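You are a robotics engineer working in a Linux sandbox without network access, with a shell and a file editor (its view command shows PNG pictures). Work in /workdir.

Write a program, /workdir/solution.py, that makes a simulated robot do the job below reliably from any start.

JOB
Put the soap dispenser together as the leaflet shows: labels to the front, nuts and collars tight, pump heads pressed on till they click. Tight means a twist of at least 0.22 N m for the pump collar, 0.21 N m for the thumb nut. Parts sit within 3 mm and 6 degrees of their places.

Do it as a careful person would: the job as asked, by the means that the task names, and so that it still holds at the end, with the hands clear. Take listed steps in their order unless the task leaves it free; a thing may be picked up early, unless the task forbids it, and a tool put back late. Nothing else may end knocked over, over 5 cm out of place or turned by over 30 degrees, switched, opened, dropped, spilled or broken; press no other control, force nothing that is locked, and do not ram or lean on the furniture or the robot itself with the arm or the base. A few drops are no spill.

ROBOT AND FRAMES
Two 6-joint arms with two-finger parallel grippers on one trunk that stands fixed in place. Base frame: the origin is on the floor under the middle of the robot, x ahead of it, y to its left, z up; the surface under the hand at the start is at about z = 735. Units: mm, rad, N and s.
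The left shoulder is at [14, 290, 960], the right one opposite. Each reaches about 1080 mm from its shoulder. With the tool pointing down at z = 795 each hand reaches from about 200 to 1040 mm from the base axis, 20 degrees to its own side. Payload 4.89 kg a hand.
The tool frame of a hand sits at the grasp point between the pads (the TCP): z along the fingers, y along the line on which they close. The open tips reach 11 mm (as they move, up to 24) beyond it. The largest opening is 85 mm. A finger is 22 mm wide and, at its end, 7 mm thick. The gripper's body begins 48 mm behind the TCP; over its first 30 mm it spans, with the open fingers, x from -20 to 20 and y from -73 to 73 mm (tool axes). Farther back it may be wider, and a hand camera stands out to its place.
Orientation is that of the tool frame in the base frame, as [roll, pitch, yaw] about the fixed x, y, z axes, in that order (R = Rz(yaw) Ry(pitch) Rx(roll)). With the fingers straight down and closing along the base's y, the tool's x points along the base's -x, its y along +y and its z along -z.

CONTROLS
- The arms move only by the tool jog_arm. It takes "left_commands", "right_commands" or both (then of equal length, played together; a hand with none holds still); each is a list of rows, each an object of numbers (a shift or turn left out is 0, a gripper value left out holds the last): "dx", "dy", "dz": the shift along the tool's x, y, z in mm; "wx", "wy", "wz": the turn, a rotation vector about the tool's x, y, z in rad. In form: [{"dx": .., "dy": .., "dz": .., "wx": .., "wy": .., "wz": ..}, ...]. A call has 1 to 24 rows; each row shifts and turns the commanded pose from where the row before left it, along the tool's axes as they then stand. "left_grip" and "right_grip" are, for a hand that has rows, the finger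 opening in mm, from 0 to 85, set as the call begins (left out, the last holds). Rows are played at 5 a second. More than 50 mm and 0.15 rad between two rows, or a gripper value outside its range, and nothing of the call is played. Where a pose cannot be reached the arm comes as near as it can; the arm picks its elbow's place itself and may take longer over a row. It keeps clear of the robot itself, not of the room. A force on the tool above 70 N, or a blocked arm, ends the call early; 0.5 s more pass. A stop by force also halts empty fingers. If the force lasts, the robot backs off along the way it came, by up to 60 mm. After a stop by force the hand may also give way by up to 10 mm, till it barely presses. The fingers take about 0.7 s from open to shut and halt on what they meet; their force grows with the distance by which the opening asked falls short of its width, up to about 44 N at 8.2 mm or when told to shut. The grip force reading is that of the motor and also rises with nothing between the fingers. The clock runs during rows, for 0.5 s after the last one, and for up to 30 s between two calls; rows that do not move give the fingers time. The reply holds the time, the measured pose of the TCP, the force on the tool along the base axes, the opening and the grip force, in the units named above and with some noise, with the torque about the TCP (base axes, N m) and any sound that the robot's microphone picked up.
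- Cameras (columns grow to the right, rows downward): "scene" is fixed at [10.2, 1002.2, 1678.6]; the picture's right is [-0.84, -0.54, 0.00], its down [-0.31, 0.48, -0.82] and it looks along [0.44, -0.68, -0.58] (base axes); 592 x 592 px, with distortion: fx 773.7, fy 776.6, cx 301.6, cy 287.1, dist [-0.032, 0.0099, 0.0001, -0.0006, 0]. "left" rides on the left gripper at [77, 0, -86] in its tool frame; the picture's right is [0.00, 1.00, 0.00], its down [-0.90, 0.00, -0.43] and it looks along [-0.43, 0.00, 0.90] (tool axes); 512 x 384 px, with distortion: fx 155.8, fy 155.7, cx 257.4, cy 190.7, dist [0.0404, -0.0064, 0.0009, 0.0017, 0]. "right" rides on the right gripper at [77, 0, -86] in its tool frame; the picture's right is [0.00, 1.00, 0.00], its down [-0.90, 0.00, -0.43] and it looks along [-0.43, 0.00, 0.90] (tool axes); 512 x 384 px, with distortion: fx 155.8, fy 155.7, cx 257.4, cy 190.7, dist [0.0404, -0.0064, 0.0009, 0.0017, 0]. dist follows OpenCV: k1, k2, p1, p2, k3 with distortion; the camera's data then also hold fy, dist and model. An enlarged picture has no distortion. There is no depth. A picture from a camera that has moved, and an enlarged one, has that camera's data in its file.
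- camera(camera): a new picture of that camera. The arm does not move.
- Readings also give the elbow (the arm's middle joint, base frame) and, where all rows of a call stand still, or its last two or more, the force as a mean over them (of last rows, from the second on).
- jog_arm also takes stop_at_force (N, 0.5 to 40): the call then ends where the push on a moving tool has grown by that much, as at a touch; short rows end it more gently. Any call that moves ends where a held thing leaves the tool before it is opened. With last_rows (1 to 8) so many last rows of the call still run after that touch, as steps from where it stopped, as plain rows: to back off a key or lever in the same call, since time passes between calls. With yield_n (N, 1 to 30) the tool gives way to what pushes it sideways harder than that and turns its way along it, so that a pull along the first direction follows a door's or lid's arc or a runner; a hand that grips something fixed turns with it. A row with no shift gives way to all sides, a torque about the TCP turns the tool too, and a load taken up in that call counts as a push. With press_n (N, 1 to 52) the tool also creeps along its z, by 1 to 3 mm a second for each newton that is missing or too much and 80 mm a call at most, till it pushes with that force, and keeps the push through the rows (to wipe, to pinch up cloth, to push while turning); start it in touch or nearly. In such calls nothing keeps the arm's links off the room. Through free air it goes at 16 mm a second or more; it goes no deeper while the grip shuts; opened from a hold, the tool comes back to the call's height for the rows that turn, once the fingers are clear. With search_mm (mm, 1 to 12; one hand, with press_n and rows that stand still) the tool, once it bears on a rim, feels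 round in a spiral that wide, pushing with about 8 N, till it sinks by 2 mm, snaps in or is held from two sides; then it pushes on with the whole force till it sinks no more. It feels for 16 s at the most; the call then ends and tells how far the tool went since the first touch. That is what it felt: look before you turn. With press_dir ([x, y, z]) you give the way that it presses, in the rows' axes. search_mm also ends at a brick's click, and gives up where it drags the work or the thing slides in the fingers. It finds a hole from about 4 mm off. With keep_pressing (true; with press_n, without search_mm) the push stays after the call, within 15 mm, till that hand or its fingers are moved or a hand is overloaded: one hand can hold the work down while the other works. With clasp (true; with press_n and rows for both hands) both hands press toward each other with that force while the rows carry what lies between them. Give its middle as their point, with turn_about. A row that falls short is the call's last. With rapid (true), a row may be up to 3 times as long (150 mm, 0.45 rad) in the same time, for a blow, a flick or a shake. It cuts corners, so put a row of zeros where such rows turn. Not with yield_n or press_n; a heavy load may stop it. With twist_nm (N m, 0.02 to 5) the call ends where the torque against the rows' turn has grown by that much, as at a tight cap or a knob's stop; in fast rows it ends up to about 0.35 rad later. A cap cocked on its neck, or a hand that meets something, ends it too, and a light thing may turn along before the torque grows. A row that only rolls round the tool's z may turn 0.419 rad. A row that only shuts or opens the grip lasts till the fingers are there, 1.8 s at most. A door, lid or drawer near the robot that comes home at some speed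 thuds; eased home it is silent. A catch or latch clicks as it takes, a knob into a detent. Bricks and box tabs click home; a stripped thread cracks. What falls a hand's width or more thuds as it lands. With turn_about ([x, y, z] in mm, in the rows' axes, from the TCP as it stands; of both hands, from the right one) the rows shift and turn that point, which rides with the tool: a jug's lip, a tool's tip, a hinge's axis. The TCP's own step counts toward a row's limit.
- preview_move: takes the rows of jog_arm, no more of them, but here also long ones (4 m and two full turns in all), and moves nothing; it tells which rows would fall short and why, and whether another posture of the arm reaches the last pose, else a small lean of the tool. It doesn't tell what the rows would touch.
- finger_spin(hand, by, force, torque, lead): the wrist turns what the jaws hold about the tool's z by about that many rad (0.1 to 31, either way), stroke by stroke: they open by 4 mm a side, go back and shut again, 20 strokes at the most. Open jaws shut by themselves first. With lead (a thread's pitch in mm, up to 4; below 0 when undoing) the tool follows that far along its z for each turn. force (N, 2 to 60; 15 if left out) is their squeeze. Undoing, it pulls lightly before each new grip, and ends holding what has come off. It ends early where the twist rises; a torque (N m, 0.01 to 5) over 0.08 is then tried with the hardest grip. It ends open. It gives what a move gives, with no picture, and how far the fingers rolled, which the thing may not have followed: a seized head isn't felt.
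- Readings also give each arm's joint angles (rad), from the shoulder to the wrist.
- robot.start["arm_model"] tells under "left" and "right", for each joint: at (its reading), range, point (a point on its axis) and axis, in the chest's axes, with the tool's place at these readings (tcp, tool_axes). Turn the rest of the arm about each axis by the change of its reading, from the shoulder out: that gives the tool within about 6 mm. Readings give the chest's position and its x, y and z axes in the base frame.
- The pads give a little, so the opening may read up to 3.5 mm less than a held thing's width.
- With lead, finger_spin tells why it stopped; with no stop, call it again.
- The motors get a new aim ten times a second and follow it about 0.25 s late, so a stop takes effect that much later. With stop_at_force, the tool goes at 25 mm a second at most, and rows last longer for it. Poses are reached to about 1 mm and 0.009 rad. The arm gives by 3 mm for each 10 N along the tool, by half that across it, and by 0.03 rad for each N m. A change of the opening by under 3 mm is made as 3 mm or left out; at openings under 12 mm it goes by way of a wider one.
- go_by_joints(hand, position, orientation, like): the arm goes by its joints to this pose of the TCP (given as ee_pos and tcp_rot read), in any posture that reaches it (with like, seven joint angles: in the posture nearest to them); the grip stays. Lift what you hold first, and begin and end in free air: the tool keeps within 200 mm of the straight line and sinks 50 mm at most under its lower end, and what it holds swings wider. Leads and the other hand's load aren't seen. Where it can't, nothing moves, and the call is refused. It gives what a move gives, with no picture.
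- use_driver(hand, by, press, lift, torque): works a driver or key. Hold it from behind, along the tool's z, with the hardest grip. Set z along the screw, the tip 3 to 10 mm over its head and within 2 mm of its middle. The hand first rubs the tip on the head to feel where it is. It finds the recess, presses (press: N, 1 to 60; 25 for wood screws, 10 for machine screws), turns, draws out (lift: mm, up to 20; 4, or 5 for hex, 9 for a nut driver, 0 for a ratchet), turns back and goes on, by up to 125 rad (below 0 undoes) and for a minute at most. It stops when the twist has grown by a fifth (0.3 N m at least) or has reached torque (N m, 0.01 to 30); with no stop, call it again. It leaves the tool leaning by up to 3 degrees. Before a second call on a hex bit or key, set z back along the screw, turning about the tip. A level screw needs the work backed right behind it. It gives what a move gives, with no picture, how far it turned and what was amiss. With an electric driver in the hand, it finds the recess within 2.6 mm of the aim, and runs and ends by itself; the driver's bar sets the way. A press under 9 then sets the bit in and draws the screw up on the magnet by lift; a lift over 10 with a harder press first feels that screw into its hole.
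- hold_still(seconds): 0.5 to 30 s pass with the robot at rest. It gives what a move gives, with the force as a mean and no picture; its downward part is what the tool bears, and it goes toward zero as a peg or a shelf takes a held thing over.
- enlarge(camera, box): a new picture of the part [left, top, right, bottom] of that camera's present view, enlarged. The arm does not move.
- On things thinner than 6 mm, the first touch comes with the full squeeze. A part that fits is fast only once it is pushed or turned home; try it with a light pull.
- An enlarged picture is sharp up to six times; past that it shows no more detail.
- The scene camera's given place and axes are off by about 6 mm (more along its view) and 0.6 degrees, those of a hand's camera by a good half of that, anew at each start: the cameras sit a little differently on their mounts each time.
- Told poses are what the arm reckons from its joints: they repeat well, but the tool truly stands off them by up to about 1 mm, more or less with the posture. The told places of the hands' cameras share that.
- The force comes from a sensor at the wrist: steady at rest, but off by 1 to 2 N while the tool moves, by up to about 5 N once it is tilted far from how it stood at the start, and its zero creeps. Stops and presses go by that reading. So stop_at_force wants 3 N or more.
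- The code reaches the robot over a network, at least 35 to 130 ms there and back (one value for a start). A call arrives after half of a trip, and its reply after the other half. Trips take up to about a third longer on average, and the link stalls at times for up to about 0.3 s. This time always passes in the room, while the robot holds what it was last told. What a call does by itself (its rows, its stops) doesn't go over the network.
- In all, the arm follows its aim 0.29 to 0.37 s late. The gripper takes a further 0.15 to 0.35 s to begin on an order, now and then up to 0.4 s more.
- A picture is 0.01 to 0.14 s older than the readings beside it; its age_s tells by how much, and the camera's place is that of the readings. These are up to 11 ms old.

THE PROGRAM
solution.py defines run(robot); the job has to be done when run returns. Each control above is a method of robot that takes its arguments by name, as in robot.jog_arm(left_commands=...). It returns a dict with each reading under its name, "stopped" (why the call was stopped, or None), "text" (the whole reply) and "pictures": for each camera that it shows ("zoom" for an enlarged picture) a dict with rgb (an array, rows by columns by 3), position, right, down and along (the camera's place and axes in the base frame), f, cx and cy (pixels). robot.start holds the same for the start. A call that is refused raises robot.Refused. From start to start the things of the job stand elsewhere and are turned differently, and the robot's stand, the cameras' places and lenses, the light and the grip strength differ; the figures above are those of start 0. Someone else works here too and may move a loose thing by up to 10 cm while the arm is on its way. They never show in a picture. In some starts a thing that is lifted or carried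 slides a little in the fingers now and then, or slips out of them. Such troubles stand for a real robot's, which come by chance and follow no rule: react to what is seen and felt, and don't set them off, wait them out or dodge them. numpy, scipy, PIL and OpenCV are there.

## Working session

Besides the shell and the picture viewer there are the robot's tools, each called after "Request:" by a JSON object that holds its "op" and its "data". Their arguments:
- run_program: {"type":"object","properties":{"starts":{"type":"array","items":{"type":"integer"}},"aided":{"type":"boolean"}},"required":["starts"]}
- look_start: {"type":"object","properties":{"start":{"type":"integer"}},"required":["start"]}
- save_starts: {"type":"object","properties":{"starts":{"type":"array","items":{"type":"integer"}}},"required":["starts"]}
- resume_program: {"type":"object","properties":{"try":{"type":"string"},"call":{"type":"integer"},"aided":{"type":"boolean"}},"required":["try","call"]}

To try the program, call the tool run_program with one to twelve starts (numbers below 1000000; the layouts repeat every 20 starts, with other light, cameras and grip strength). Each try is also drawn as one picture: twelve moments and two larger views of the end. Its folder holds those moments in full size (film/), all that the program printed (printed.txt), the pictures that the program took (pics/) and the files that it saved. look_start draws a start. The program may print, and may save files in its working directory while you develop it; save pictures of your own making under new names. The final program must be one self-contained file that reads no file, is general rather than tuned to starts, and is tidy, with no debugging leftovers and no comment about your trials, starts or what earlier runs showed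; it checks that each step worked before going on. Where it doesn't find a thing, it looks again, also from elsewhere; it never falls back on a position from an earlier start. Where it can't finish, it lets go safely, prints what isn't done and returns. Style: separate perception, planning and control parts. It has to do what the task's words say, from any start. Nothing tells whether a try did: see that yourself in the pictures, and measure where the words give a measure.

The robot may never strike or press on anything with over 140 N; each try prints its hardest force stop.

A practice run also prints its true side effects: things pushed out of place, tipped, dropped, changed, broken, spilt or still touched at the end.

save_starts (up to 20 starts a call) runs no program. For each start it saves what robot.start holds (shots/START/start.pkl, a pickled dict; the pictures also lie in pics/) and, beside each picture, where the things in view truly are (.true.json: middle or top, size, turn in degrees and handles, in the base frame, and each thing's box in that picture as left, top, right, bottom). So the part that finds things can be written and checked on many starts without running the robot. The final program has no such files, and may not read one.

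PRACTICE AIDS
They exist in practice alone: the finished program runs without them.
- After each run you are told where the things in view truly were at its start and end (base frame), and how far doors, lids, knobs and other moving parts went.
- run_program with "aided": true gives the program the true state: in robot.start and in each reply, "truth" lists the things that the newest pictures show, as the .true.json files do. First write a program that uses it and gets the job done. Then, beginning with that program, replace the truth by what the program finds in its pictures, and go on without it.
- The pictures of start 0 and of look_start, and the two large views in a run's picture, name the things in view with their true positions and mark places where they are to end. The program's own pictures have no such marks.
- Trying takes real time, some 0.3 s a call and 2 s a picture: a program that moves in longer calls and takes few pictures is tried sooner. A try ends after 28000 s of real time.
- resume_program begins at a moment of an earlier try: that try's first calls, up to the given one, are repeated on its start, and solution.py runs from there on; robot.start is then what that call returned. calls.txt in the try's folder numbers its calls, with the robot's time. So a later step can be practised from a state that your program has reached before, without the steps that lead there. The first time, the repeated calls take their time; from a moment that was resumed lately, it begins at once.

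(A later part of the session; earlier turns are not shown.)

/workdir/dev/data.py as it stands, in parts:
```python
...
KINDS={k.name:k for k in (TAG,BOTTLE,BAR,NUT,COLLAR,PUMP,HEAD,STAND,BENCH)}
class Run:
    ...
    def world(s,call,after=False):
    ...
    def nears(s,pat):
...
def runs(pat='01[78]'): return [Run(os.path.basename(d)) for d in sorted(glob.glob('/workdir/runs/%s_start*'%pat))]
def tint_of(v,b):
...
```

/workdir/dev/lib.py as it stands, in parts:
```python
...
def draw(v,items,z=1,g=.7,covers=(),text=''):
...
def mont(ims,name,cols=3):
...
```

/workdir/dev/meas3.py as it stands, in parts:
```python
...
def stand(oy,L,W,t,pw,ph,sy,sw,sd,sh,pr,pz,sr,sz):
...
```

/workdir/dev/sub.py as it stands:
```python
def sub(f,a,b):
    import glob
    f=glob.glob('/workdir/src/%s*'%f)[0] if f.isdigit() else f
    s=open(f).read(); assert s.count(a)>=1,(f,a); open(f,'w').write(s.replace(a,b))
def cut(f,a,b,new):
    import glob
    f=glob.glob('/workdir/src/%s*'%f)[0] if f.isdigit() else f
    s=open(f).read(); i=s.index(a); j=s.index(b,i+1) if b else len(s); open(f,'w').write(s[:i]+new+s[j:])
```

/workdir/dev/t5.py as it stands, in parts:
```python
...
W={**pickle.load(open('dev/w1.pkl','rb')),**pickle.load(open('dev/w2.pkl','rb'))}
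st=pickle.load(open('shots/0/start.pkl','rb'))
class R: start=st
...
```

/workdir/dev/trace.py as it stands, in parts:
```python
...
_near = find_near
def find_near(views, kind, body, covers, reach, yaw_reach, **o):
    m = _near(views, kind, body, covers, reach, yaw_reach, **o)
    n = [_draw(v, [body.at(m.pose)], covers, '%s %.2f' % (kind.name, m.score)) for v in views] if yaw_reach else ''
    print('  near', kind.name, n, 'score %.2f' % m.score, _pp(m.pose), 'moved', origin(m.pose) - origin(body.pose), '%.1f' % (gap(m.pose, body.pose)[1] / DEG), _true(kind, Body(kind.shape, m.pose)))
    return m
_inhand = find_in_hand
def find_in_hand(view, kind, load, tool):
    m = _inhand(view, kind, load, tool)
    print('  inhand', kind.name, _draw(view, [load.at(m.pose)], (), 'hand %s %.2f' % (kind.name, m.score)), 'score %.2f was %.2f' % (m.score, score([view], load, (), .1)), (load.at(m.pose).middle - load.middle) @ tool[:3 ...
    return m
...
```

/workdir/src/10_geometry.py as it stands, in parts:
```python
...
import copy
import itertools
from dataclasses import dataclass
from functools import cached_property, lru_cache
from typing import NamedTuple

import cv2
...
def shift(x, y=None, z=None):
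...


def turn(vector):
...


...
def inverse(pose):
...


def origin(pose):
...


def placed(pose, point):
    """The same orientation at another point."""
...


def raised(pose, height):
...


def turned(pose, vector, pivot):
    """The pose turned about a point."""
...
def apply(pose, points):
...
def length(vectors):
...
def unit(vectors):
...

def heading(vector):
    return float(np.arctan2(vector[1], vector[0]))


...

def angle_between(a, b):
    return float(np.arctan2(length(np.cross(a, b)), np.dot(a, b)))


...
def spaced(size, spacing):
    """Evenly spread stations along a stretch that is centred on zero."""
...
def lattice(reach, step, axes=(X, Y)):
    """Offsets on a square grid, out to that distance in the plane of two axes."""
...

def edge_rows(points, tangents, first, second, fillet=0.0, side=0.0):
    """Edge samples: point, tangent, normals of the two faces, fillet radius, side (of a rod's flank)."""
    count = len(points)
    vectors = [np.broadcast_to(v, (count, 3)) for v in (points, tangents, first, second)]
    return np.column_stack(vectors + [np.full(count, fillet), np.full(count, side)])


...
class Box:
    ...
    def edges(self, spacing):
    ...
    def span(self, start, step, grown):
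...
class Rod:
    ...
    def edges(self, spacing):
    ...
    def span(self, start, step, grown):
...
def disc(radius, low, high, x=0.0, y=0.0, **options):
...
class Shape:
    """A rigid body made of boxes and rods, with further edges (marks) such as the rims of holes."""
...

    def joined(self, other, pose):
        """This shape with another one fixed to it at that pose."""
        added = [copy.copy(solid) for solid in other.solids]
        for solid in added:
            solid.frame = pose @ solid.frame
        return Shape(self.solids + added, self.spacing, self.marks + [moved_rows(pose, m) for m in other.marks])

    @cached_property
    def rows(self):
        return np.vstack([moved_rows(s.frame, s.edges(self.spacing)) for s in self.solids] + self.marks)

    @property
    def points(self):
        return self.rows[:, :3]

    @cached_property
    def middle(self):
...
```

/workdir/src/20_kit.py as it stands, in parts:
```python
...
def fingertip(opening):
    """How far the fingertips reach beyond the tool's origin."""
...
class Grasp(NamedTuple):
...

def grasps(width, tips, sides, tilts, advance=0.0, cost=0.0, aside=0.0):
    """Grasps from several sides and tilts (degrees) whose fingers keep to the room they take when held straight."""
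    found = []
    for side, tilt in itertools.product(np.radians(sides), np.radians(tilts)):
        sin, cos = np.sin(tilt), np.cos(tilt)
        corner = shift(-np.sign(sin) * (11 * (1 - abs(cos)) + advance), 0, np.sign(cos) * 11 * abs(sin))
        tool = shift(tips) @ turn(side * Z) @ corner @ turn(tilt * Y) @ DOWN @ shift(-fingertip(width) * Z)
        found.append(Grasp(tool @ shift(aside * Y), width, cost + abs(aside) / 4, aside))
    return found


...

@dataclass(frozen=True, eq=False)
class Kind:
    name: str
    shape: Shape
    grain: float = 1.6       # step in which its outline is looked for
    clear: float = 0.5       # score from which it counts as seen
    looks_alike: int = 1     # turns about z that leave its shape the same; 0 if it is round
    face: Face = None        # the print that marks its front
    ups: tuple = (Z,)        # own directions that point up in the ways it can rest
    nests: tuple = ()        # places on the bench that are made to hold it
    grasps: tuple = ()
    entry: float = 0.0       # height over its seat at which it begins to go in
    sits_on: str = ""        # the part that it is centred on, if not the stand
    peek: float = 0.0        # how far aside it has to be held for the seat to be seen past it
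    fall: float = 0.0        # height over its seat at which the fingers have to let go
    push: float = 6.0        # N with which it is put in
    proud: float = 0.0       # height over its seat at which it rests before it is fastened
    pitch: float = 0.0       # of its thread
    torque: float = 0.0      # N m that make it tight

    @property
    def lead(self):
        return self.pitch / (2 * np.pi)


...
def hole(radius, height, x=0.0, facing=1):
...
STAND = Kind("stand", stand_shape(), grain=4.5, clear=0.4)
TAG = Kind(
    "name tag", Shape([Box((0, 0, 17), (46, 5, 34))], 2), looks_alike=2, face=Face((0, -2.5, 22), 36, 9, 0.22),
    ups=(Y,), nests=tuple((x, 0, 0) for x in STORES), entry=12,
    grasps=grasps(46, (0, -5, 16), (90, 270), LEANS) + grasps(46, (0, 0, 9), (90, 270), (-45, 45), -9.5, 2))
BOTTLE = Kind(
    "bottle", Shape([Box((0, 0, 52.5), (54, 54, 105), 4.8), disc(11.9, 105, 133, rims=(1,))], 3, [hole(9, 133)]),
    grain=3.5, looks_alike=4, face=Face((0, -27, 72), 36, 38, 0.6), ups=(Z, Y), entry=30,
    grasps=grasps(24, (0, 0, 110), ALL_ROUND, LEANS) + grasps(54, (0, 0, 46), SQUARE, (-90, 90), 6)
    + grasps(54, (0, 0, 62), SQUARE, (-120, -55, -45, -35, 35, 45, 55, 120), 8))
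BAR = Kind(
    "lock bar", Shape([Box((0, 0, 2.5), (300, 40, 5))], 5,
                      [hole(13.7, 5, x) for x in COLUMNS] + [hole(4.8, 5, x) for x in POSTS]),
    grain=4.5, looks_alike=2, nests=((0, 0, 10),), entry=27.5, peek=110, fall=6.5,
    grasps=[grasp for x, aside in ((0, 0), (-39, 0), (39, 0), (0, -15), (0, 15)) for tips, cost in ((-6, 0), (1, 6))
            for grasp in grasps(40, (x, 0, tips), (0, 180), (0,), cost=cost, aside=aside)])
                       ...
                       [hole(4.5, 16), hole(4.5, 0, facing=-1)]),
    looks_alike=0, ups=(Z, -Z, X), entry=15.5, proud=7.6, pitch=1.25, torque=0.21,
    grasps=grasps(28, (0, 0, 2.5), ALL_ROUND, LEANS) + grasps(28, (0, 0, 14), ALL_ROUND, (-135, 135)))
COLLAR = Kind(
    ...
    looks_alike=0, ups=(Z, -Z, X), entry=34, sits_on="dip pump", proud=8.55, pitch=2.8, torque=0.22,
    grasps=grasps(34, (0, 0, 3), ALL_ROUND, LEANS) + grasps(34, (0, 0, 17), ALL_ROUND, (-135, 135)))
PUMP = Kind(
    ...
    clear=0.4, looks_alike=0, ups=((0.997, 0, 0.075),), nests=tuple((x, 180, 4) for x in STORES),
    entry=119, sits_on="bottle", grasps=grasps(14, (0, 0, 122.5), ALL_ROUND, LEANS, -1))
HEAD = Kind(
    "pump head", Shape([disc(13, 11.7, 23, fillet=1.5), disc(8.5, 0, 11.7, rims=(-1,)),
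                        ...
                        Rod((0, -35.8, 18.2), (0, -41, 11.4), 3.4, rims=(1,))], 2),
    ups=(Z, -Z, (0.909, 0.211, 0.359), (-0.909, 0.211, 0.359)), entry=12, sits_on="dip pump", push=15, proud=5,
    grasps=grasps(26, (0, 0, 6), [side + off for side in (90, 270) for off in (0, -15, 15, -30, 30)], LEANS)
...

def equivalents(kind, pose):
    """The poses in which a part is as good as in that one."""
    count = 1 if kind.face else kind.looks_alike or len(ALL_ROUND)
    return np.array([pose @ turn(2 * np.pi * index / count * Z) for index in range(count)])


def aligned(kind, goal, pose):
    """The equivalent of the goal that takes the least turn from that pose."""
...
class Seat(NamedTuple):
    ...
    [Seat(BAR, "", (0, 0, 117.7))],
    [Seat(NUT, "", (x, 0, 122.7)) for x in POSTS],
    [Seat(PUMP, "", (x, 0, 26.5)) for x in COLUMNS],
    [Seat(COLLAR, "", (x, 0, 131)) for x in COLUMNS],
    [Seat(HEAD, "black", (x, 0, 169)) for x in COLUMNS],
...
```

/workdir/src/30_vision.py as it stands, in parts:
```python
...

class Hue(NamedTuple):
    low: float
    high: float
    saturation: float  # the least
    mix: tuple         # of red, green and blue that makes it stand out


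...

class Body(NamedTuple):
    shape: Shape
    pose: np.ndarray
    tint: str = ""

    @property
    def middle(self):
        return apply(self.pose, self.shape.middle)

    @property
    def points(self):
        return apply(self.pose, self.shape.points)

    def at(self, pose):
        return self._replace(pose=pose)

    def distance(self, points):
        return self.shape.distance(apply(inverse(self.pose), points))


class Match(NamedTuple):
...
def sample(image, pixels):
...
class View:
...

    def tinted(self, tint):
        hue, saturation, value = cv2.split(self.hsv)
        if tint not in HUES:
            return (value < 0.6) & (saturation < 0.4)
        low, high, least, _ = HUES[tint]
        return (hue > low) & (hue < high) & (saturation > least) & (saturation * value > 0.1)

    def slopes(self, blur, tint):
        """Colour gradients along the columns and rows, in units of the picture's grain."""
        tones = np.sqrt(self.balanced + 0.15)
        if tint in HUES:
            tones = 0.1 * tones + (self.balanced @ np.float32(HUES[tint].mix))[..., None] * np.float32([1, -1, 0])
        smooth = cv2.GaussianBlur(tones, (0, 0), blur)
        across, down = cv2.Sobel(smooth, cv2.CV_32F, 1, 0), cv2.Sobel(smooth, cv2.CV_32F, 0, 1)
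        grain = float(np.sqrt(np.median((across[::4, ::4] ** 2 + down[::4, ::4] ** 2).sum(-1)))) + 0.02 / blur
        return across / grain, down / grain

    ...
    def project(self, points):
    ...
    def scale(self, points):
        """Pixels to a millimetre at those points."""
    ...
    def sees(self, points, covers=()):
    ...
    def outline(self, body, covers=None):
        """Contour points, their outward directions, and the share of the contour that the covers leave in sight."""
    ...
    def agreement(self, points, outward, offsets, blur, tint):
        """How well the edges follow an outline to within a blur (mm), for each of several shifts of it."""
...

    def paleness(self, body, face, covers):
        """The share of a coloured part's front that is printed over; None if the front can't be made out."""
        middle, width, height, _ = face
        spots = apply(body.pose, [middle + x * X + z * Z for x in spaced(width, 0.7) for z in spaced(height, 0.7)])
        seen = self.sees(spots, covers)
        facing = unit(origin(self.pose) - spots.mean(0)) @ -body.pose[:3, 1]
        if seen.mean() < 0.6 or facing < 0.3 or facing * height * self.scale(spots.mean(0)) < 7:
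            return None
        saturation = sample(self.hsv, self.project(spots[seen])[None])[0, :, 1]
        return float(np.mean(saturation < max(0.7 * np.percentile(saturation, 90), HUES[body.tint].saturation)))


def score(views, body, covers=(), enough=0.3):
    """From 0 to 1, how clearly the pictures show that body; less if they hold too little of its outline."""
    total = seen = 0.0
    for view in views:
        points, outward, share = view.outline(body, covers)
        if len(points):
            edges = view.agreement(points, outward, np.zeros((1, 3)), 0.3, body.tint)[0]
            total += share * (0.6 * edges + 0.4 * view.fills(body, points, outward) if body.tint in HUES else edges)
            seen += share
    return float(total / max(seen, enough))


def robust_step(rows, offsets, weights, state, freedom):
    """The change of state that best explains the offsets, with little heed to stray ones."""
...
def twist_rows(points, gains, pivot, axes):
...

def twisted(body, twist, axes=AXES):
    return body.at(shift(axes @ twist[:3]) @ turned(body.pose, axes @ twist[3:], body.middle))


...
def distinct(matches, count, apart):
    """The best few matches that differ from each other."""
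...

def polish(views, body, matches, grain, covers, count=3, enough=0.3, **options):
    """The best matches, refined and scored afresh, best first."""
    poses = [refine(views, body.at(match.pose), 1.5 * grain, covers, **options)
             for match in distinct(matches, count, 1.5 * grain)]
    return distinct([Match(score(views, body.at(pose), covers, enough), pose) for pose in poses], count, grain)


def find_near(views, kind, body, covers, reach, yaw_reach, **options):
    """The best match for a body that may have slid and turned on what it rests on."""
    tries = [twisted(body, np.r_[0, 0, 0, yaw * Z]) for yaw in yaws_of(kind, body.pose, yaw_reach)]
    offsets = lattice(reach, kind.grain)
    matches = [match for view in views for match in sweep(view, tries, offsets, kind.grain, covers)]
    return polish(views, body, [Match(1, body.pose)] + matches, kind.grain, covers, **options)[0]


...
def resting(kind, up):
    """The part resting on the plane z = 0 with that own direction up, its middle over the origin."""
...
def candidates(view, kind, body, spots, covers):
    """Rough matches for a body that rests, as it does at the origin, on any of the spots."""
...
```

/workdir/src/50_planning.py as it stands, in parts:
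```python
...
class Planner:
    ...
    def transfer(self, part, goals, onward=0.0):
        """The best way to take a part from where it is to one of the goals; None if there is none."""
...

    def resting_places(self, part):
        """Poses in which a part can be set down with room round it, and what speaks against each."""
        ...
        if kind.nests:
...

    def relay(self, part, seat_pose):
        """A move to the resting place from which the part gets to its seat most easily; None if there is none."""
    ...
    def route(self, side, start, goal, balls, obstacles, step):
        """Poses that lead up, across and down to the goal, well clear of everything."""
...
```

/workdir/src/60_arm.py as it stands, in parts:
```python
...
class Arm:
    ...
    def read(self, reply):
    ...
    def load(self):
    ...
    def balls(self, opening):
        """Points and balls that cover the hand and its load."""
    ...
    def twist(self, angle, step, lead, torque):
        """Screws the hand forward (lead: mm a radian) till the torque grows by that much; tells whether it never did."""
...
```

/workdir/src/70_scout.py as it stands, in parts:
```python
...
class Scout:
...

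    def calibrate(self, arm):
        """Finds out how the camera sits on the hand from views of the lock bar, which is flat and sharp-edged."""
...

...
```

```bash
cd /workdir && cp -r src src_018 && cat > /tmp/e.py <<'E'
exec(open('/workdir/dev/sub.py').read())
# ---- geometry
cut('10','def heading(vector)','def angle_between','')
sub('10','''def edge_rows(''','''def ball(steps):
    """The points of a cubic grid within the unit ball, that many steps to its radius."""
    cells = np.array(list(itertools.product(np.arange(-steps, steps + 1) / steps, repeat=3)))
    return cells[length(cells) <= 1]


def edge_rows(''')
sub('10','''    @cached_property
    def stacked(self):''','''    def tops(self, points):
        """The points on the upper sides of the solids that lie straight under those points."""
        found = []
        for solid in self.solids:
            axes = solid.frame[:3, :3]
            enter, leave = solid.span((points - solid.frame[:3, 3]) @ axes, np.tile(-axes[2], (len(points), 1)), 0)
            found.append((points - np.outer(enter, Z))[(enter < leave) & (enter > 0)])
        return np.vstack(found)

    @cached_property
    def stacked(self):''')
sub('10','import itertools\n','import itertools\nimport re\nfrom collections import deque\nfrom contextlib import suppress\n')

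# ---- kit
cut('20','def grasps(','@dataclass','''def grasps(width, tips, sides, tilts, advance=0.0, cost=0.0, aside=0.0, roll=0):
    """Grasps from several sides and tilts (degrees) whose fingers keep to the room they take when held straight."""
    found = []
    for side, tilt in itertools.product(np.radians(sides), np.radians(tilts)):
        sin, cos = np.sin(tilt), np.cos(tilt)
        corner = shift(-np.sign(sin) * (11 * (1 - abs(cos)) + advance), 0, np.sign(cos) * 11 * abs(sin))
        tool = shift(tips) @ turn(side * Z) @ corner @ turn(tilt * Y) @ DOWN @ shift(-fingertip(width) * Z)
        found.append(Grasp(tool @ turn(roll * DEG * Z) @ shift(aside * Y), width, cost + abs(aside) / 4, aside))
    return found


def wheel_grasps(diameter, height):
    """The ways to take a round part that stands upright, upside down or on its rim."""
    middle = (0, 0, height / 2 - 11)
    return (grasps(diameter, (0, 0, 2.5), ALL_ROUND, LEANS)
            + grasps(diameter, (0, 0, height - 2.5), ALL_ROUND, (-135, 135, 180))
            + grasps(diameter, middle, ALL_ROUND, (-90, 90), -4, 1)
            + grasps(height, middle, ALL_ROUND, (-90, 90), -4, 1, roll=90))


class Face(NamedTuple):
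    """The print that tells which way round a part is."""
    middle: tuple
    width: float
    height: float
    pale: float   # the least share of the face that it covers
    twins: tuple  # the turns that leave the part the same but for its print


''')
cut('20','TAG = Kind(','BAR = Kind(','''TAG = Kind(
    "name tag", Shape([Box((0, 0, 17), (46, 5, 34))], 2),
    face=Face((0, -2.5, 22), 36, 9, 0.22, (np.eye(4), shift(34 * Z) @ DOWN)),
    ups=(-Y,), nests=tuple((x, 0, 0) for x in STORES), entry=12,
    grasps=grasps(46, (0, -5, 16), (90, 270), LEANS) + grasps(46, (0, 0, 9), (90, 270), (-45, 45), -9.5, 2)
    + grasps(46, (0, 0, 6), (90, 270), (-90, 90), -9.5, 2)
    + grasps(34, (0, 0, 6), (90, 270), (-90, 90), -9.5, 2, roll=90))
BOTTLE = Kind(
    "bottle", Shape([Box((0, 0, 52.5), (54, 54, 105), 4.8), disc(11.9, 105, 133, rims=(1,))], 3, [hole(9, 133)]),
    face=Face((0, -27, 72), 36, 38, 0.6, tuple(turn(yaw * Z) for yaw in np.radians(SQUARE))),
    grain=3.5, clear=0.42, looks_alike=4, ups=(Z, Y), entry=30,
    grasps=grasps(24, (0, 0, 110), ALL_ROUND, LEANS) + grasps(54, (0, 0, 46), SQUARE, (-90, 90), 6)
    + grasps(54, (0, 0, 62), SQUARE, (-120, -55, -45, -35, 35, 45, 55, 120), 8))
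''')
sub('20','''proud=7.6, pitch=1.25, torque=0.21,
    grasps=grasps(28, (0, 0, 2.5), ALL_ROUND, LEANS) + grasps(28, (0, 0, 14), ALL_ROUND, (-135, 135)))''','''proud=7.6, pitch=1.25, torque=0.21, grasps=wheel_grasps(28, 16))''')
sub('20','''grasps=grasps(34, (0, 0, 3), ALL_ROUND, LEANS) + grasps(34, (0, 0, 17), ALL_ROUND, (-135, 135)))''','grasps=wheel_grasps(34, 20))')
sub('20','''    entry=119, sits_on="bottle", grasps=grasps(14, (0, 0, 122.5), ALL_ROUND, LEANS, -1))''','''    entry=119, sits_on="bottle",
    grasps=grasps(14, (0, 0, 122.5), ALL_ROUND, LEANS, -1) + grasps(15, (0, 0, 92), ALL_ROUND, (-90, 90), -5, 1))''')
cut('20','''    ups=(Z, -Z, (0.909''','def equivalents','''    ups=(Z, -Z, (0.909, 0.211, 0.359), (-0.909, 0.211, 0.359), (0, -0.933, 0.359)),
    entry=12, sits_on="dip pump", push=15, push_on=21, proud=5,
    grasps=grasps(26, (0, 0, 6), [side + off for side in (90, 270) for off in (-20, 20, -30, 30)], LEANS)
    + grasps(26, (0, 0, 6), (90, 270), LEANS, cost=2)
    + grasps(26, (0, 0, 2), (30, 150), (45,), -7.5, 3) + grasps(26, (0, 0, 2), (210, 330), (-45,), -7.5, 3)
    + grasps(26, (0, 0, 21), [side + off for side in (90, 270) for off in (0, -25, 25)], (-135, 135, -125, 125, 180))
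    + grasps(23, (0, 0, 0.5), ALL_ROUND, (-90, 90), -6, 2, roll=90))


''')
sub('20','''    proud: float''','''    push_on: float = 0.0     # N with which it is pushed on once it is in, so that it holds by itself
    proud: float''')
sub('20','Seat(NUT, "",','Seat(NUT, "brass",'); sub('20','Seat(COLLAR, "",','Seat(COLLAR, "grey",')

# ---- vision
cut('30','class Hue(','class Body','''class Tint(NamedTuple):
    low: tuple        # hue, saturation and value
    high: tuple
    mix: tuple = ()   # of red, green and blue that makes it stand out


TINTS = {
    "green": Tint((70, 0.25, 0), (150, 1, 9), (-0.5, 1, -0.5)),
    "orange": Tint((8, 0.3, 0), (40, 1, 9), (1, -0.6, -0.4)),
    "purple": Tint((240, 0.18, 0), (300, 1, 9), (0.2, -1, 0.8)),
    "brass": Tint((37, 0.35, 0), (60, 1, 9)),
    "grey": Tint((0, 0, 0.2), (360, 0.3, 9)),
    "black": Tint((0, 0, 0), (360, 0.4, 0.6)),
}


''')
cut('30','    def tinted(self, tint)','    def slopes','''    def tinted(self, tint):
        low, high, _ = TINTS[tint]
        vivid = self.hsv[..., 1] * self.hsv[..., 2] > 0.1
        return (cv2.inRange(self.hsv, np.float32(low), np.float32(high)) > 0) & (vivid | (low[1] == 0))

''')
sub('30','''        if tint in HUES:
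            tones = 0.1 * tones + (self.balanced @ np.float32(HUES[tint].mix))''','''        if tint in COLOURS:
            tones = 0.1 * tones + (self.balanced @ np.float32(TINTS[tint].mix))''')
sub('30','if body.tint in HUES else edges','if body.tint in COLOURS else edges')
cut('30','    def paleness(','def score(','''    def printed(self, body, face, covers):
        """Whether a coloured part's face is pale or bears dark marks; None if that can't be made out."""
        middle = apply(body.pose, face.middle)
        columns, rows = np.meshgrid(spaced(face.width, 0.7), spaced(face.height, 0.7))
        spots = middle + np.dstack([columns, rows]) @ body.pose[:3, ::2].T
        seen = self.sees(spots, covers)
        facing = unit(origin(self.pose) - middle) @ -body.pose[:3, 1]
        pixels_high = facing * face.height * self.scale(middle)
        if seen.mean() < 0.6 or facing < 0.27 or pixels_high < 7:
            return None
        _, saturation, value = cv2.split(sample(self.hsv, self.project(spots)))
        pale = saturation[seen] < max(0.7 * np.percentile(saturation[seen], 90), TINTS[body.tint].low[1])
        if pale.mean() > face.pale:
            return True
        tones = cv2.GaussianBlur(np.log(value + 0.03), (0, 0), 1.2)
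        marks = cv2.morphologyEx(tones, cv2.MORPH_BLACKHAT, np.ones((21, 1)))
        return bool(np.percentile(marks[seen], 95) > 0.13) if pixels_high > 14 and seen.mean() > 0.95 else None


''')
sub('30','''    """The best match for a body that may have slid and turned on what it rests on."""''','''    """The best matches for a body that may have slid and turned on what it rests on."""''')
sub('30','kind.grain, covers, **options)[0]','kind.grain, covers)')
sub('30','def find_near(views, kind, body, covers, reach, yaw_reach, **options)','def find_near(views, kind, body, covers, reach, yaw_reach)')
cut('30','def polish(','def find_near','''def polish(views, body, matches, grain, covers, count=3, enough=0.3):
    """The best matches, refined and scored afresh, best first."""
    poses = [refine(views, body.at(match.pose), 1.5 * grain, covers) for match in distinct(matches, count, 1.5 * grain)]
    return distinct([Match(score(views, body.at(pose), covers, enough), pose) for pose in poses], count, grain)


''')
cut('30','def twisted(','def calibrate','''def twisted(body, twist):
    return body.at(shift(twist[:3]) @ turned(body.pose, twist[3:], body.middle))


def refine(views, body, reach, covers=(), freedom=FLAT):
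    """The pose, within reach of the body's, at which its outline lies on the edges."""
    state, moved = np.zeros(6), body
    for share in (1, 0.7, 0.5, 0.3, 0.2, 0.15):
        pulls = [view.pulls(moved, covers, share * reach) for view in views]
        points, gains, offsets, weights = (np.concatenate(column) for column in zip(*pulls))
        state += robust_step(twist_rows(points, gains, moved.middle, AXES), offsets, weights, state, freedom)
        moved = twisted(body, state)
    return moved.pose


''')
cut('30','def find_in_hand(','def resting','''def find_askew(views, kind, body, covers):
    """The best match, from several views, for a body that may lean on something."""
    radius = kind.shape.radius
    for reach in np.geomspace(0.5 * radius, 2 * kind.grain, 5):
        offsets, matches = min(reach, 40) * ball(5), []
        for tilt in reach / radius * ball(2):
            tilted = twisted(body, np.r_[0, 0, 0, tilt])
            scores = sum(view.agreement(*view.outline(tilted)[:2], offsets, min(reach / 6, 5), body.tint)
                         for view in views)
            matches.append(Match(scores.max(), shift(offsets[scores.argmax()]) @ tilted.pose))
        body = body.at(distinct(matches, 1, 0)[0].pose)
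    for reach in (2 * kind.grain, kind.grain):
        body = body.at(refine(views, body, reach, covers, FREE))
    return Match(score(views, body, covers, 0.7), body.pose)


def find_in_hand(view, load, ways):
    """The best match for a held part that may have slid along any of those ways."""
    poses = [shift(distance * way) @ load.pose for way in ways for distance in np.arange(0, 12, 0.4)]
    return distinct([Match(score([view], load.at(pose), (), 0.1), pose) for pose in poses], 1, 0)[0]


''')
E
python3 /tmp/e.py
cat > src/40_world.py <<'E'
# =============================================================================
# Perception: what is known of the work place
# =============================================================================


class Part:
    def __init__(self, kind, tint=""):
        self.kind, self.tint = kind, tint
        self.pose = None      # None while its place isn't known
        self.lost_at = None   # where it went missing
        self.seat = None      # set once it rests on the stand
        self.clicked = False
        self.blank = set()    # sides that were seen to bear no print
        self.front_known = kind.face is None
        self.misses = []      # poses of the tool in which the fingers didn't get hold of it

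    def __str__(self):
        return f"{self.tint} {self.kind.name}" if self.tint in COLOURS else self.kind.name

    @property
    def body(self):
        return Body(self.kind.shape, self.pose, self.tint)

    @property
    def upright(self):
        return self.pose[2, 2] > 0.9

    @property
    def sides(self):
        """By side, its pose if that side bore the print. A part that stands isn't taken to be upside down."""
        poses = [self.pose @ twin for twin in self.kind.face.twins]
        return {side: pose for side, pose in enumerate(poses) if side == 0 or pose[2, 2] > -0.99}

    def forget_front(self):
        self.blank, self.front_known = set(), self.kind.face is None

    def lose(self, point):
        self.pose, self.seat, self.lost_at, self.clicked = None, None, point, False
        self.forget_front()


def merged(bodies):
    whole = Shape([])
    for body in bodies:
        whole = whole.joined(body.shape, body.pose)
    return whole


class World:
    def __init__(self):
        self.bench, self.stand = Part(BENCH), Part(STAND, "black")
        self.parts = [Part(seat.kind, seat.tint) for seat in SEATS]
        self.bar = next(part for part in self.parts if part.kind is BAR)

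    @property
    def mounted(self):
        return [part for part in self.parts if part.seat]

    @property
    def missing(self):
        """What hasn't been found, large things first, since they explain most of a picture."""
        return sorted((part for part in (self.stand, *self.parts) if part.pose is None),
                      key=lambda part: -part.kind.shape.radius)

    def bodies(self, *without):
        if self.bench.pose is None:
            return []
        known = [part for part in (self.bench, self.stand, *self.parts) if part.pose is not None]
        return [Body(SURROUNDINGS, self.bench.pose)] + [part.body for part in known if part not in without]

    def obstacles(self, *without):
        return merged([Body(TABLE_TOP, np.eye(4)), *self.bodies(*without)])

    def assembly(self):
        shape = STAND.shape
        for part in self.mounted:
            shape = shape.joined(part.kind.shape, inverse(self.stand.pose) @ part.pose)
        return Body(shape, self.stand.pose)

    def base_of(self, seat):
        return next((part for part in self.mounted
                     if part.kind.name == seat.kind.sits_on and part.seat.place[0] == seat.place[0]), None)

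    def seat_pose(self, seat):
        pose, base = self.stand.pose @ shift(seat.place), self.base_of(seat)
        return placed(pose, np.r_[base.pose[:2, 3], pose[2, 3]]) if base else pose

    def off_seat(self, part, seat):
        """How far a part is from the seat: to the side, upward and by turn."""
        seated = aligned(part.kind, self.seat_pose(seat), part.pose)
        *aside, height = origin(part.pose - seated)
        return length(aside), height, gap(part.pose, seated)[1]

    def rests_on(self, part, seat):
        """Whether a part lies on the seat, the right way round and ready to be fastened."""
        aside, height, angle = self.off_seat(part, seat)
        return part.front_known and aside < 4 and -2 < height < part.kind.proud + 3 and angle < 4 * DEG

    def parts_for(self, seat):
        return [part for part in self.parts
                if (part.kind, part.tint) == (seat.kind, seat.tint) and part.seat in (None, seat)]

    def vacant(self, part, poses):
        """The poses that no other part of that kind takes up."""
        others = [other for other in self.parts if other.kind is part.kind and other is not part]
        return [pose for pose in poses if all(other.pose is None or gap(pose, other.pose)[0] > 30 for other in others)]

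    def nests(self, part):
        return self.vacant(part, [self.bench.pose @ shift(nest) for nest in part.kind.nests])

    def level(self, points):
        """The height of the board or the table under each point."""
        local = apply(inverse(self.bench.pose), points)
        return np.where((abs(local[..., 0]) < 420) & (abs(local[..., 1] - 85) < 140), BOARD, TABLE)

    def spots(self, centre, reach, step):
        """Places on the board or the table round a point."""
        spots = centre + lattice(reach, step)
        spots[:, 2] = self.level(spots)
        return spots

    def perches(self, centre, reach, step):
        """Places round a point on which a fallen part may lie, the tops of other things included."""
        obstacles = self.obstacles()
        spots = obstacles.tops(np.r_[centre[:2], TABLE + 200] + lattice(reach, step))
        return spots[obstacles.distance(spots + 3 * Z) > 0]

    def follow_stand(self, views):
        """Finds the stand anew, with all that is on it."""
        covers = self.bodies(self.stand, *self.mounted)
        match = find_near(views, STAND, self.assembly(), covers, 115, 0.6)[0]
        if match.score < STAND.clear:
            return False
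        motion = match.pose @ inverse(self.stand.pose)
        for part in (self.stand, *self.mounted):
            part.pose = motion @ part.pose
        return True

    def follow(self, part, views, reach=None):
        """Finds a part anew close to where it was."""
        kind = part.kind
        yaw_reach = 0.6 if reach is None else reach / kind.shape.radius
        reach = reach or min(115, kind.shape.radius)
        for match in find_near(views, kind, part.body, self.bodies(part), reach, yaw_reach):
            distance = gap(match.pose, part.pose)[0]
            if match.score < kind.clear * (0.7 if distance < 4 else 1):
                continue
            if distance > 12:
                if part is not self.bench and not self.possible(part, views, [match]):
                    continue
                part.forget_front()
            part.pose = match.pose
            self.read_front(part, views)
            return True
        return False

    def read_front(self, part, views, by_exclusion=False):
        """Tells the front of a tag or bottle by its print or, at need, by all other sides being blank."""
        if part.front_known:
            return
        sides, covers, printed = part.sides, self.bodies(part), set()
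        for view, side in itertools.product(views, sides):
            verdict = view.printed(part.body.at(sides[side]), part.kind.face, covers)
            if verdict is not None:
                (printed if verdict else part.blank).add(side)
        if len(sides) == 1 or part.blank >= set(sides):
            part.blank = set()
        fronts = (set(sides) if len(sides) == 1 or by_exclusion and not printed else printed) - part.blank
        if len(fronts) == 1:
            part.pose, part.front_known = sides[fronts.pop()], True

    def in_place(self, part, views):
        """Matches for a part in its nests and, if it has been handled, on its seats."""
        kind, poses, covers = part.kind, self.nests(part), self.bodies()
        if part.lost_at is not None:
            seats = self.vacant(part, [self.seat_pose(seat) for seat in SEATS if seat.kind is kind])
            heights = np.linspace(0, kind.proud, round(kind.proud / 1.5) + 1)
            poses += [raised(pose, height) for pose in seats for height in heights]
        return [match for pose in poses
                for match in polish(views, part.body, [Match(1, pose)], kind.grain, covers, 1, 0.2)]

    def sightings(self, part, views, spots, ups):
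        """Where the pictures may show a part, in its place or resting on one of the spots; best first."""
        kind, covers = part.kind, self.bodies()
        rough = [match for view in views for up in ups
                 for match in candidates(view, kind, part.body.at(resting(kind, up)), spots, covers)]
        loose = polish(views, part.body, self.possible(part, views, rough), kind.grain, covers, 12, 0.7)
        return distinct(self.in_place(part, views) + self.possible(part, views, loose), 12, 0)

    def pin_down(self, part, views, sighting):
        """Finds out from close views just how a part lies that was sighted there; tells whether it is there."""
        kind = part.kind
        spots = self.perches(part.body.at(sighting.pose).middle, 15 + 0.3 * kind.shape.radius, kind.grain)
        level = self.sightings(part, views, spots, kind.ups)
        askew = [find_askew(views, kind, part.body.at(match.pose), self.bodies()) for match in [sighting] + level[:3]]
        askew = [Match(match.score - 0.08, match.pose) for match in self.possible(part, views, askew)]
        return self.adopt(part, views, distinct(level + askew, 1, 0), kind.clear)

    def possible(self, part, views, matches):
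        """The matches that don't put the part inside something else, or where its colour isn't seen."""
        obstacles, kept = self.obstacles(part, self.bench), []
        masks = [view.tinted(part.tint).astype(np.float32) for view in views if part.tint]
        for match in sorted(matches, key=lambda match: -match.score)[:200]:
            inner = apply(match.pose, (part.kind.shape.points[::4] + part.kind.shape.middle) / 2)
            shares = [sample(mask, view.project(inner)[None]).mean() for mask, view in zip(masks, views)]
            if np.mean(obstacles.distance(inner) < 0) < 0.05 and max(shares, default=1) > 0.3:
                kept.append(match)
        return kept

    def adopt(self, part, views, matches, least):
        """Takes the part to be at the first of the matches, if that is good enough."""
        if matches and matches[0].score >= least:
            part.pose = matches[0].pose
            self.read_front(part, views)
        return part.pose is not None
E
cat >> dev/lib.py <<'E'
def heading(v): return float(np.arctan2(v[1],v[0]))
def wrap(a): return (a+np.pi)%(2*np.pi)-np.pi
E
cat > /tmp/a.py <<'E'
exec(open('/workdir/dev/data.py').read())
import collections
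C=collections.Counter(); H=[]
for r in runs():
    for e in r.nears('bottle'):
        if e['d'] is None or length(e['d'])>4: continue
        v=r.view(e['call']); k=e['kind']; b=Body(k.shape,e['pose']); t=tint_of(v,b); w=r.world(e['call'],True)
        covers=[x for x in w.bodies() if length(x.middle-b.middle)>12]
        for tw in k.face.twins:
            P=e['pose']@tw; front=abs(wrap(heading(P[:3,0])-e['yaw']*DEG))<.5
            x=v.printed(Body(k.shape,P,t),k.face,covers); C[front,x]+=1
            if x is not None and x!=front: print(r.name,e['n'],front)
        if t=='orange':
            P,o,_=v.outline(b,()); h=sample(v.hsv,v.project(P-3*o)[None])[0]; H.append(np.percentile(h[h[:,1]>.3,0],[5,50,95]))
print(C); print(np.percentile(H,[0,50,100],axis=0))
E
python3 /tmp/a.py
```

```text
018_start119 31 True
018_start134 27 False
Counter({(False, None): 589, (True, None): 180, (False, False): 52, (True, True): 33, (True, False): 1, (False, True): 1})
[[ 12.68  25.31  28.77]
 [ 22.    28.03  30.6 ]
 [ 26.62  29.97 262.18]]
```

```bash
cd /workdir && cat > /tmp/a.py <<'E'
exec(open('/workdir/dev/data.py').read())
import collections
R=[];ims=[]
for r in runs():
    for e in r.nears('bottle'):
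        if e['d'] is None or length(e['d'])>4: continue
        v=r.view(e['call']); k=e['kind']; b=Body(k.shape,e['pose']); t=tint_of(v,b); w=r.world(e['call'],True)
        covers=[x for x in w.bodies() if length(x.middle-b.middle)>12]
        for tw in k.face.twins:
            P=e['pose']@tw; front=abs(wrap(heading(P[:3,0])-e['yaw']*DEG))<.5; face=k.face
            x=v.printed(Body(k.shape,P,t),k.face,covers)
            if x is None: continue
            c,rr=np.meshgrid(spaced(face.width,.7),spaced(face.height,.7)); S=apply(P,face.middle)+np.dstack([c,rr])@P[:3,::2].T
            im=sample(v.balanced,v.project(S)); out=[]
            for g in (sample(v.hsv,v.project(S))[...,2],im.mean(2),im.min(2)):
                tn=cv2.GaussianBlur(np.log(g+.03),(0,0),1.4); out.append(np.percentile(cv2.morphologyEx(tn,cv2.MORPH_BLACKHAT,np.ones((21,1))),[90,95]))
            R.append((front,r.name[-3:],e['n'],t,np.ravel(out)))
            if x!=front: ims.append(draw(v,[b]))
A=lambda f:np.array([x[4] for x in R if x[0]==f])
print(np.sort(A(False),0)[-4:]); print(np.sort(A(True),0)[:4])
for x in R:
    if (x[1],x[2]) in (('119',31),('134',27)): print(x)
mont(ims,'/workdir/viz/a.png',2)
E
python3 /tmp/a.py
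```

```text
[[0.03 0.05 0.05 0.06 0.09 0.12]
 [0.04 0.05 0.05 0.06 0.09 0.12]
 [0.04 0.06 0.05 0.07 0.09 0.13]
 [0.07 0.09 0.08 0.11 0.14 0.17]]
[[0.09 0.11 0.14 0.18 0.15 0.19]
 [0.09 0.11 0.15 0.18 0.15 0.19]
 [0.09 0.12 0.15 0.18 0.16 0.19]
 [0.09 0.12 0.15 0.19 0.16 0.2 ]]
(False, '119', 31, 'green', array([0.02, 0.04, 0.03, 0.06, 0.04, 0.08]))
(True, '119', 31, 'green', array([0.1 , 0.12, 0.18, 0.22, 0.21, 0.26]))
(False, '134', 27, 'green', array([0.01, 0.02, 0.01, 0.02, 0.02, 0.02]))
(True, '134', 27, 'green', array([0.11, 0.14, 0.19, 0.23, 0.21, 0.26]))
```

View /workdir/viz/a.png

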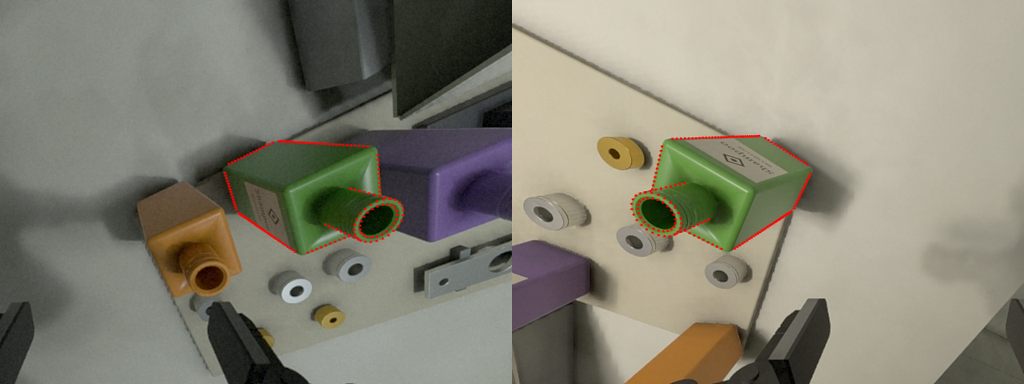

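```bash
cd /workdir && cat > /tmp/e.py <<'E'
exec(open('/workdir/dev/sub.py').read())
cut('30','    def printed(','def score(','''    def print_contrast(self, pose, face, covers):
        """How strongly fine marks stand out on a part's face; None if that can't be made out."""
        middle = apply(pose, face.middle)
        spots = middle + np.dstack(np.meshgrid(spaced(face.width, 0.7), spaced(face.height, 0.7))) @ pose[:3, ::2].T
        seen = self.sees(spots, covers).all(0)
        facing = unit(origin(self.pose) - middle) @ -pose[:3, 1]
        if seen.mean() < 0.8 or facing < 0.24 or facing * self.scale(middle) < 0.34:
            return None
        brightness = np.log(sample(self.balanced, self.project(spots[:, seen])).mean(-1) + 0.03)
        marks = cv2.morphologyEx(cv2.GaussianBlur(face.ink * brightness, (0, 0), 1.4), cv2.MORPH_TOPHAT, np.ones((21, 1)))
        return float(np.percentile(marks, 90))


''')
sub('20','    pale: float   # the least share of the face that it covers\n','    ink: int      # 1 if it is lighter than its ground, -1 if darker\n')
sub('20','Face((0, -2.5, 22), 36, 9, 0.22,','Face((0, -2.5, 23), 36, 12, 1,')
sub('20','36, 38, 0.6,','36, 38, -1,')
cut('40','        sides, covers, printed = part.sides','    def in_place','''        sides, covers, printed = part.sides, self.bodies(part), set()
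        for view, side in itertools.product(views, sides):
            contrast = view.print_contrast(sides[side], part.kind.face, covers)
            if contrast is not None and not BLANK < contrast < PRINTED:
                (printed if contrast >= PRINTED else part.blank).add(side)
        if part.blank >= set(sides):
            part.blank = set()
        fronts = printed if printed or len(sides) > 1 and not by_exclusion else set(sides) - part.blank
        if len(fronts) == 1:
            part.pose, part.front_known = sides[fronts.pop()], True

''')
sub('40','''

class Part:''','''
BLANK, PRINTED = 0.07, 0.115  # the contrasts that tell a blank face and a printed one


class Part:''')
sub('30','"orange": Tint((8, 0.3, 0), (40,','"orange": Tint((8, 0.3, 0), (38,')
E
python3 /tmp/e.py; cat > /tmp/a.py <<'E'
exec(open('/workdir/dev/data.py').read())
import collections
C=collections.defaultdict(list)
for r in runs():
    for e in r.nears('bottle|name tag'):
        if e['d'] is None or length(e['d'])>4: continue
        v=r.view(e['call']); k=e['kind']; b=Body(k.shape,e['pose']); w=r.world(e['call'],True)
        covers=[x for x in w.bodies() if length(x.middle-b.middle)>12]
        for i,tw in enumerate(k.face.twins):
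            P=e['pose']@tw; front=abs(wrap(heading(P[:3,0])-e['yaw']*DEG))<.5 if k is BOTTLE else i==0
            x=v.print_contrast(P,k.face,covers)
            if x is not None: C[k.name,front].append(x)
    w=r.world(0); calls=sorted(r.files)
    for c in calls[7:10]:
        v=r.view(c)
        for p in w.parts:
            if p.kind is BOTTLE and p.pose is not None:
                for i,P in p.sides.items():
                    x=v.print_contrast(P,BOTTLE.face,w.bodies(p))
                    if x is not None: C['survey'].append(x)
for k,L in C.items(): print(k,len(L),np.sort(L) if k=='survey' else (np.sort(L)[:5],np.sort(L)[-5:]))
E
python3 /tmp/a.py
```

```text
('name tag', True) 148 (array([0.18, 0.18, 0.19, 0.19, 0.19]), array([0.44, 0.44, 0.44, 0.44, 0.46]))
('bottle', False) 80 (array([0.  , 0.  , 0.01, 0.01, 0.01]), array([0.05, 0.05, 0.05, 0.06, 0.06]))
('bottle', True) 36 (array([0.14, 0.15, 0.15, 0.15, 0.16]), array([0.24, 0.24, 0.24, 0.25, 0.36]))
survey 62 [0.01 0.01 0.01 0.01 0.01 0.01 0.01 0.01 0.01 0.01 0.01 0.01 0.01 0.01 0.01 0.01 0.01 0.02 0.02 0.02 0.02 0.02 0.02 0.02 0.02 0.02 0.02 0.03 0.03 0.03 0.03 0.04 0.04 0.04 0.04 0.04 0.05 0.06 0.13
 0.14 0.14 0.15 0.15 0.15 0.16 0.17 0.17 0.18 0.19 0.19 0.19 0.21 0.21 0.21 0.22 0.24 0.24 0.25 0.26 0.26 0.28 0.45]
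```

```bash
cd /workdir && cat > dev/t7.py <<'E'
exec(open('/workdir/dev/data.py').read())
st=pickle.load(open('shots/0/start.pkl','rb'))
class R: start=st
arms={s:Arm(R,s) for s in ('left','right')}
r=Run('017_start104'); rng=np.random.default_rng(int(sys.argv[2]))
for kn in sys.argv[1].split(','):
  kind=next(k for n,k in KINDS.items() if n.endswith(kn)); seat=next(s for s in SEATS if s.kind is kind)
  for up in kind.ups:
    if up is Z: continue
    for xy in ((200,-90),(170,50),(-190,40)):
        w=r.world(0)
        for s in SEATS[:SEATS.index(seat)]:
            p=w.parts_for(s)[0]; p.pose=w.seat_pose(s); p.seat=s
        pl=Planner(w,{k:a.chain for k,a in arms.items()}); S=raised(w.seat_pose(seat),kind.fall); p=w.parts_for(seat)[0]
        c=apply(w.bench.pose,(*xy,0)); c[2]=w.level(c); p.pose=shift(c)@turn(rng.uniform(0,6.3)*Z)@resting(kind,up); line='%s %s %s:'%(kn,np.array(up),xy)
        for _ in range(5):
            t=time.time(); d=pl.transfer(p,equivalents(p.kind,S)) if p.upright else None; x=d or pl.relay(p,S)
            if not x: line+=' NONE'; break
            a=arms[x.side]; A=p.pose@x.grasp.tool; B=x.goal@x.grasp.tool; a.part,a.hold=p,inverse(x.grasp.tool)
            try: pl.route(x.side,raised(A,p.kind.entry+15),raised(B,p.kind.entry+25),a.balls(x.grasp.width),w.obstacles(p),35); rt=''
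            except Setback: rt='NOROUTE'
            line+=' [%s %s w%d %.0f/%.0f %s%.0fs]'%('direct' if d else 'to%.0f'%(angle_between(x.goal[:3,2],Z)/DEG),x.side[0],x.grasp.width,angle_between(A[:3,2],-Z)/DEG,angle_between(B[:3,2],-Z)/DEG,rt,time.time()-t)
            p.pose=x.goal
            if d: break
        print(line,flush=True)
E
(timeout 560 python3 dev/t7.py tag,pump,head 0 > /tmp/o1 2>&1 &); timeout 560 python3 dev/t7.py nut,collar 0; sleep 20; cat /tmp/o1
```

```text
nut [-0. -0. -1.] (200, -90): [to90 r w28 45/45 2s] [to90 r w28 0/0 1s] [to90 r w28 0/0 1s] [to90 r w28 0/0 1s] [to90 r w28 0/0 1s]
nut [-0. -0. -1.] (170, 50): [to90 r w28 45/45 2s] [to90 r w28 0/0 1s] [to90 r w28 0/0 1s] [to90 r w28 0/0 1s] [to90 r w28 0/0 1s]
nut [-0. -0. -1.] (-190, 40): [to90 l w28 45/45 1s] [to0 r w28 60/30 2s] [direct l w28 0/0 0s]
nut [1. 0. 0.] (200, -90): [to90 r w28 0/0 1s] [to90 r w28 0/0 1s] [to0 r w28 45/45 1s] [direct l w28 0/0 0s]
nut [1. 0. 0.] (170, 50): [to0 r w28 60/30 1s] [direct l w28 0/0 0s]
nut [1. 0. 0.] (-190, 40): [to0 l w28 45/45 1s] [direct l w28 0/0 0s]
collar [-0. -0. -1.] (200, -90): [to90 r w34 45/45 1s] [to0 r w34 45/45 1s] [direct r w34 0/0 0s]
collar [-0. -0. -1.] (170, 50): [to180 r w34 0/0 2s] [to90 l w34 45/45 1s] [to0 r w34 60/30 1s] [direct r w34 0/0 0s]
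collar [-0. -0. -1.] (-190, 40): [to90 l w34 45/45 1s] [to90 l w34 0/0 1s] [to90 l w34 0/0 1s] [to90 l w34 0/0 1s] [to90 l w34 0/0 1s]
collar [1. 0. 0.] (200, -90): [to0 r w34 60/30 1s] [direct r w34 0/0 0s]
collar [1. 0. 0.] (170, 50): [to0 r w34 60/30 1s] [direct r w34 0/0 0s]
collar [1. 0. 0.] (-190, 40): [to0 l w34 45/45 1s] [direct r w34 0/0 0s]
tag [-0. -1. -0.] (200, -90): NONE
tag [-0. -1. -0.] (170, 50): NONE
tag [-0. -1. -0.] (-190, 40): NONE
pump [1.   0.   0.07] (200, -90): NONE
pump [1.   0.   0.07] (170, 50): [to0 r w14 56/30 0s] [direct r w14 15/15 0s]
pump [1.   0.   0.07] (-190, 40): NONE
head [-0. -0. -1.] (200, -90): [to180 r w26 0/0 1s] [to180 r w26 0/0 1s] [to180 r w26 0/0 1s] [to180 r w26 0/0 1s] [to180 r w26 0/0 1s]
head [-0. -0. -1.] (170, 50): [to180 l w26 0/0 1s] [to180 r w26 0/0 1s] [to180 r w26 0/0 1s] [to180 r w26 0/0 1s] [to180 r w26 0/0 1s]
head [-0. -0. -1.] (-190, 40): [to180 l w26 0/0 1s] [to180 l w26 0/0 1s] [to180 l w26 0/0 1s] [to180 l w26 0/0 1s] [to180 l w26 0/0 1s]
head [0.91 0.21 0.36] (200, -90): [to0 r w26 28/45 1s] [direct r w26 0/0 0s]
head [0.91 0.21 0.36] (170, 50): [to0 l w26 28/45 1s] [direct l w26 0/0 0s]
head [0.91 0.21 0.36] (-190, 40): [to0 l w26 28/45 1s] [direct l w26 0/0 0s]
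head [-0.91  0.21  0.36] (200, -90): NONE
head [-0.91  0.21  0.36] (170, 50): NONE
head [-0.91  0.21  0.36] (-190, 40): NONE
head [ 0.   -0.93  0.36] (200, -90): [to0 r w26 39/30 1s] [direct l w26 15/15 0s]
head [ 0.   -0.93  0.36] (170, 50): NONE
head [ 0.   -0.93  0.36] (-190, 40): [to0 l w26 39/30 1s] [direct l w26 0/0 0s]
```

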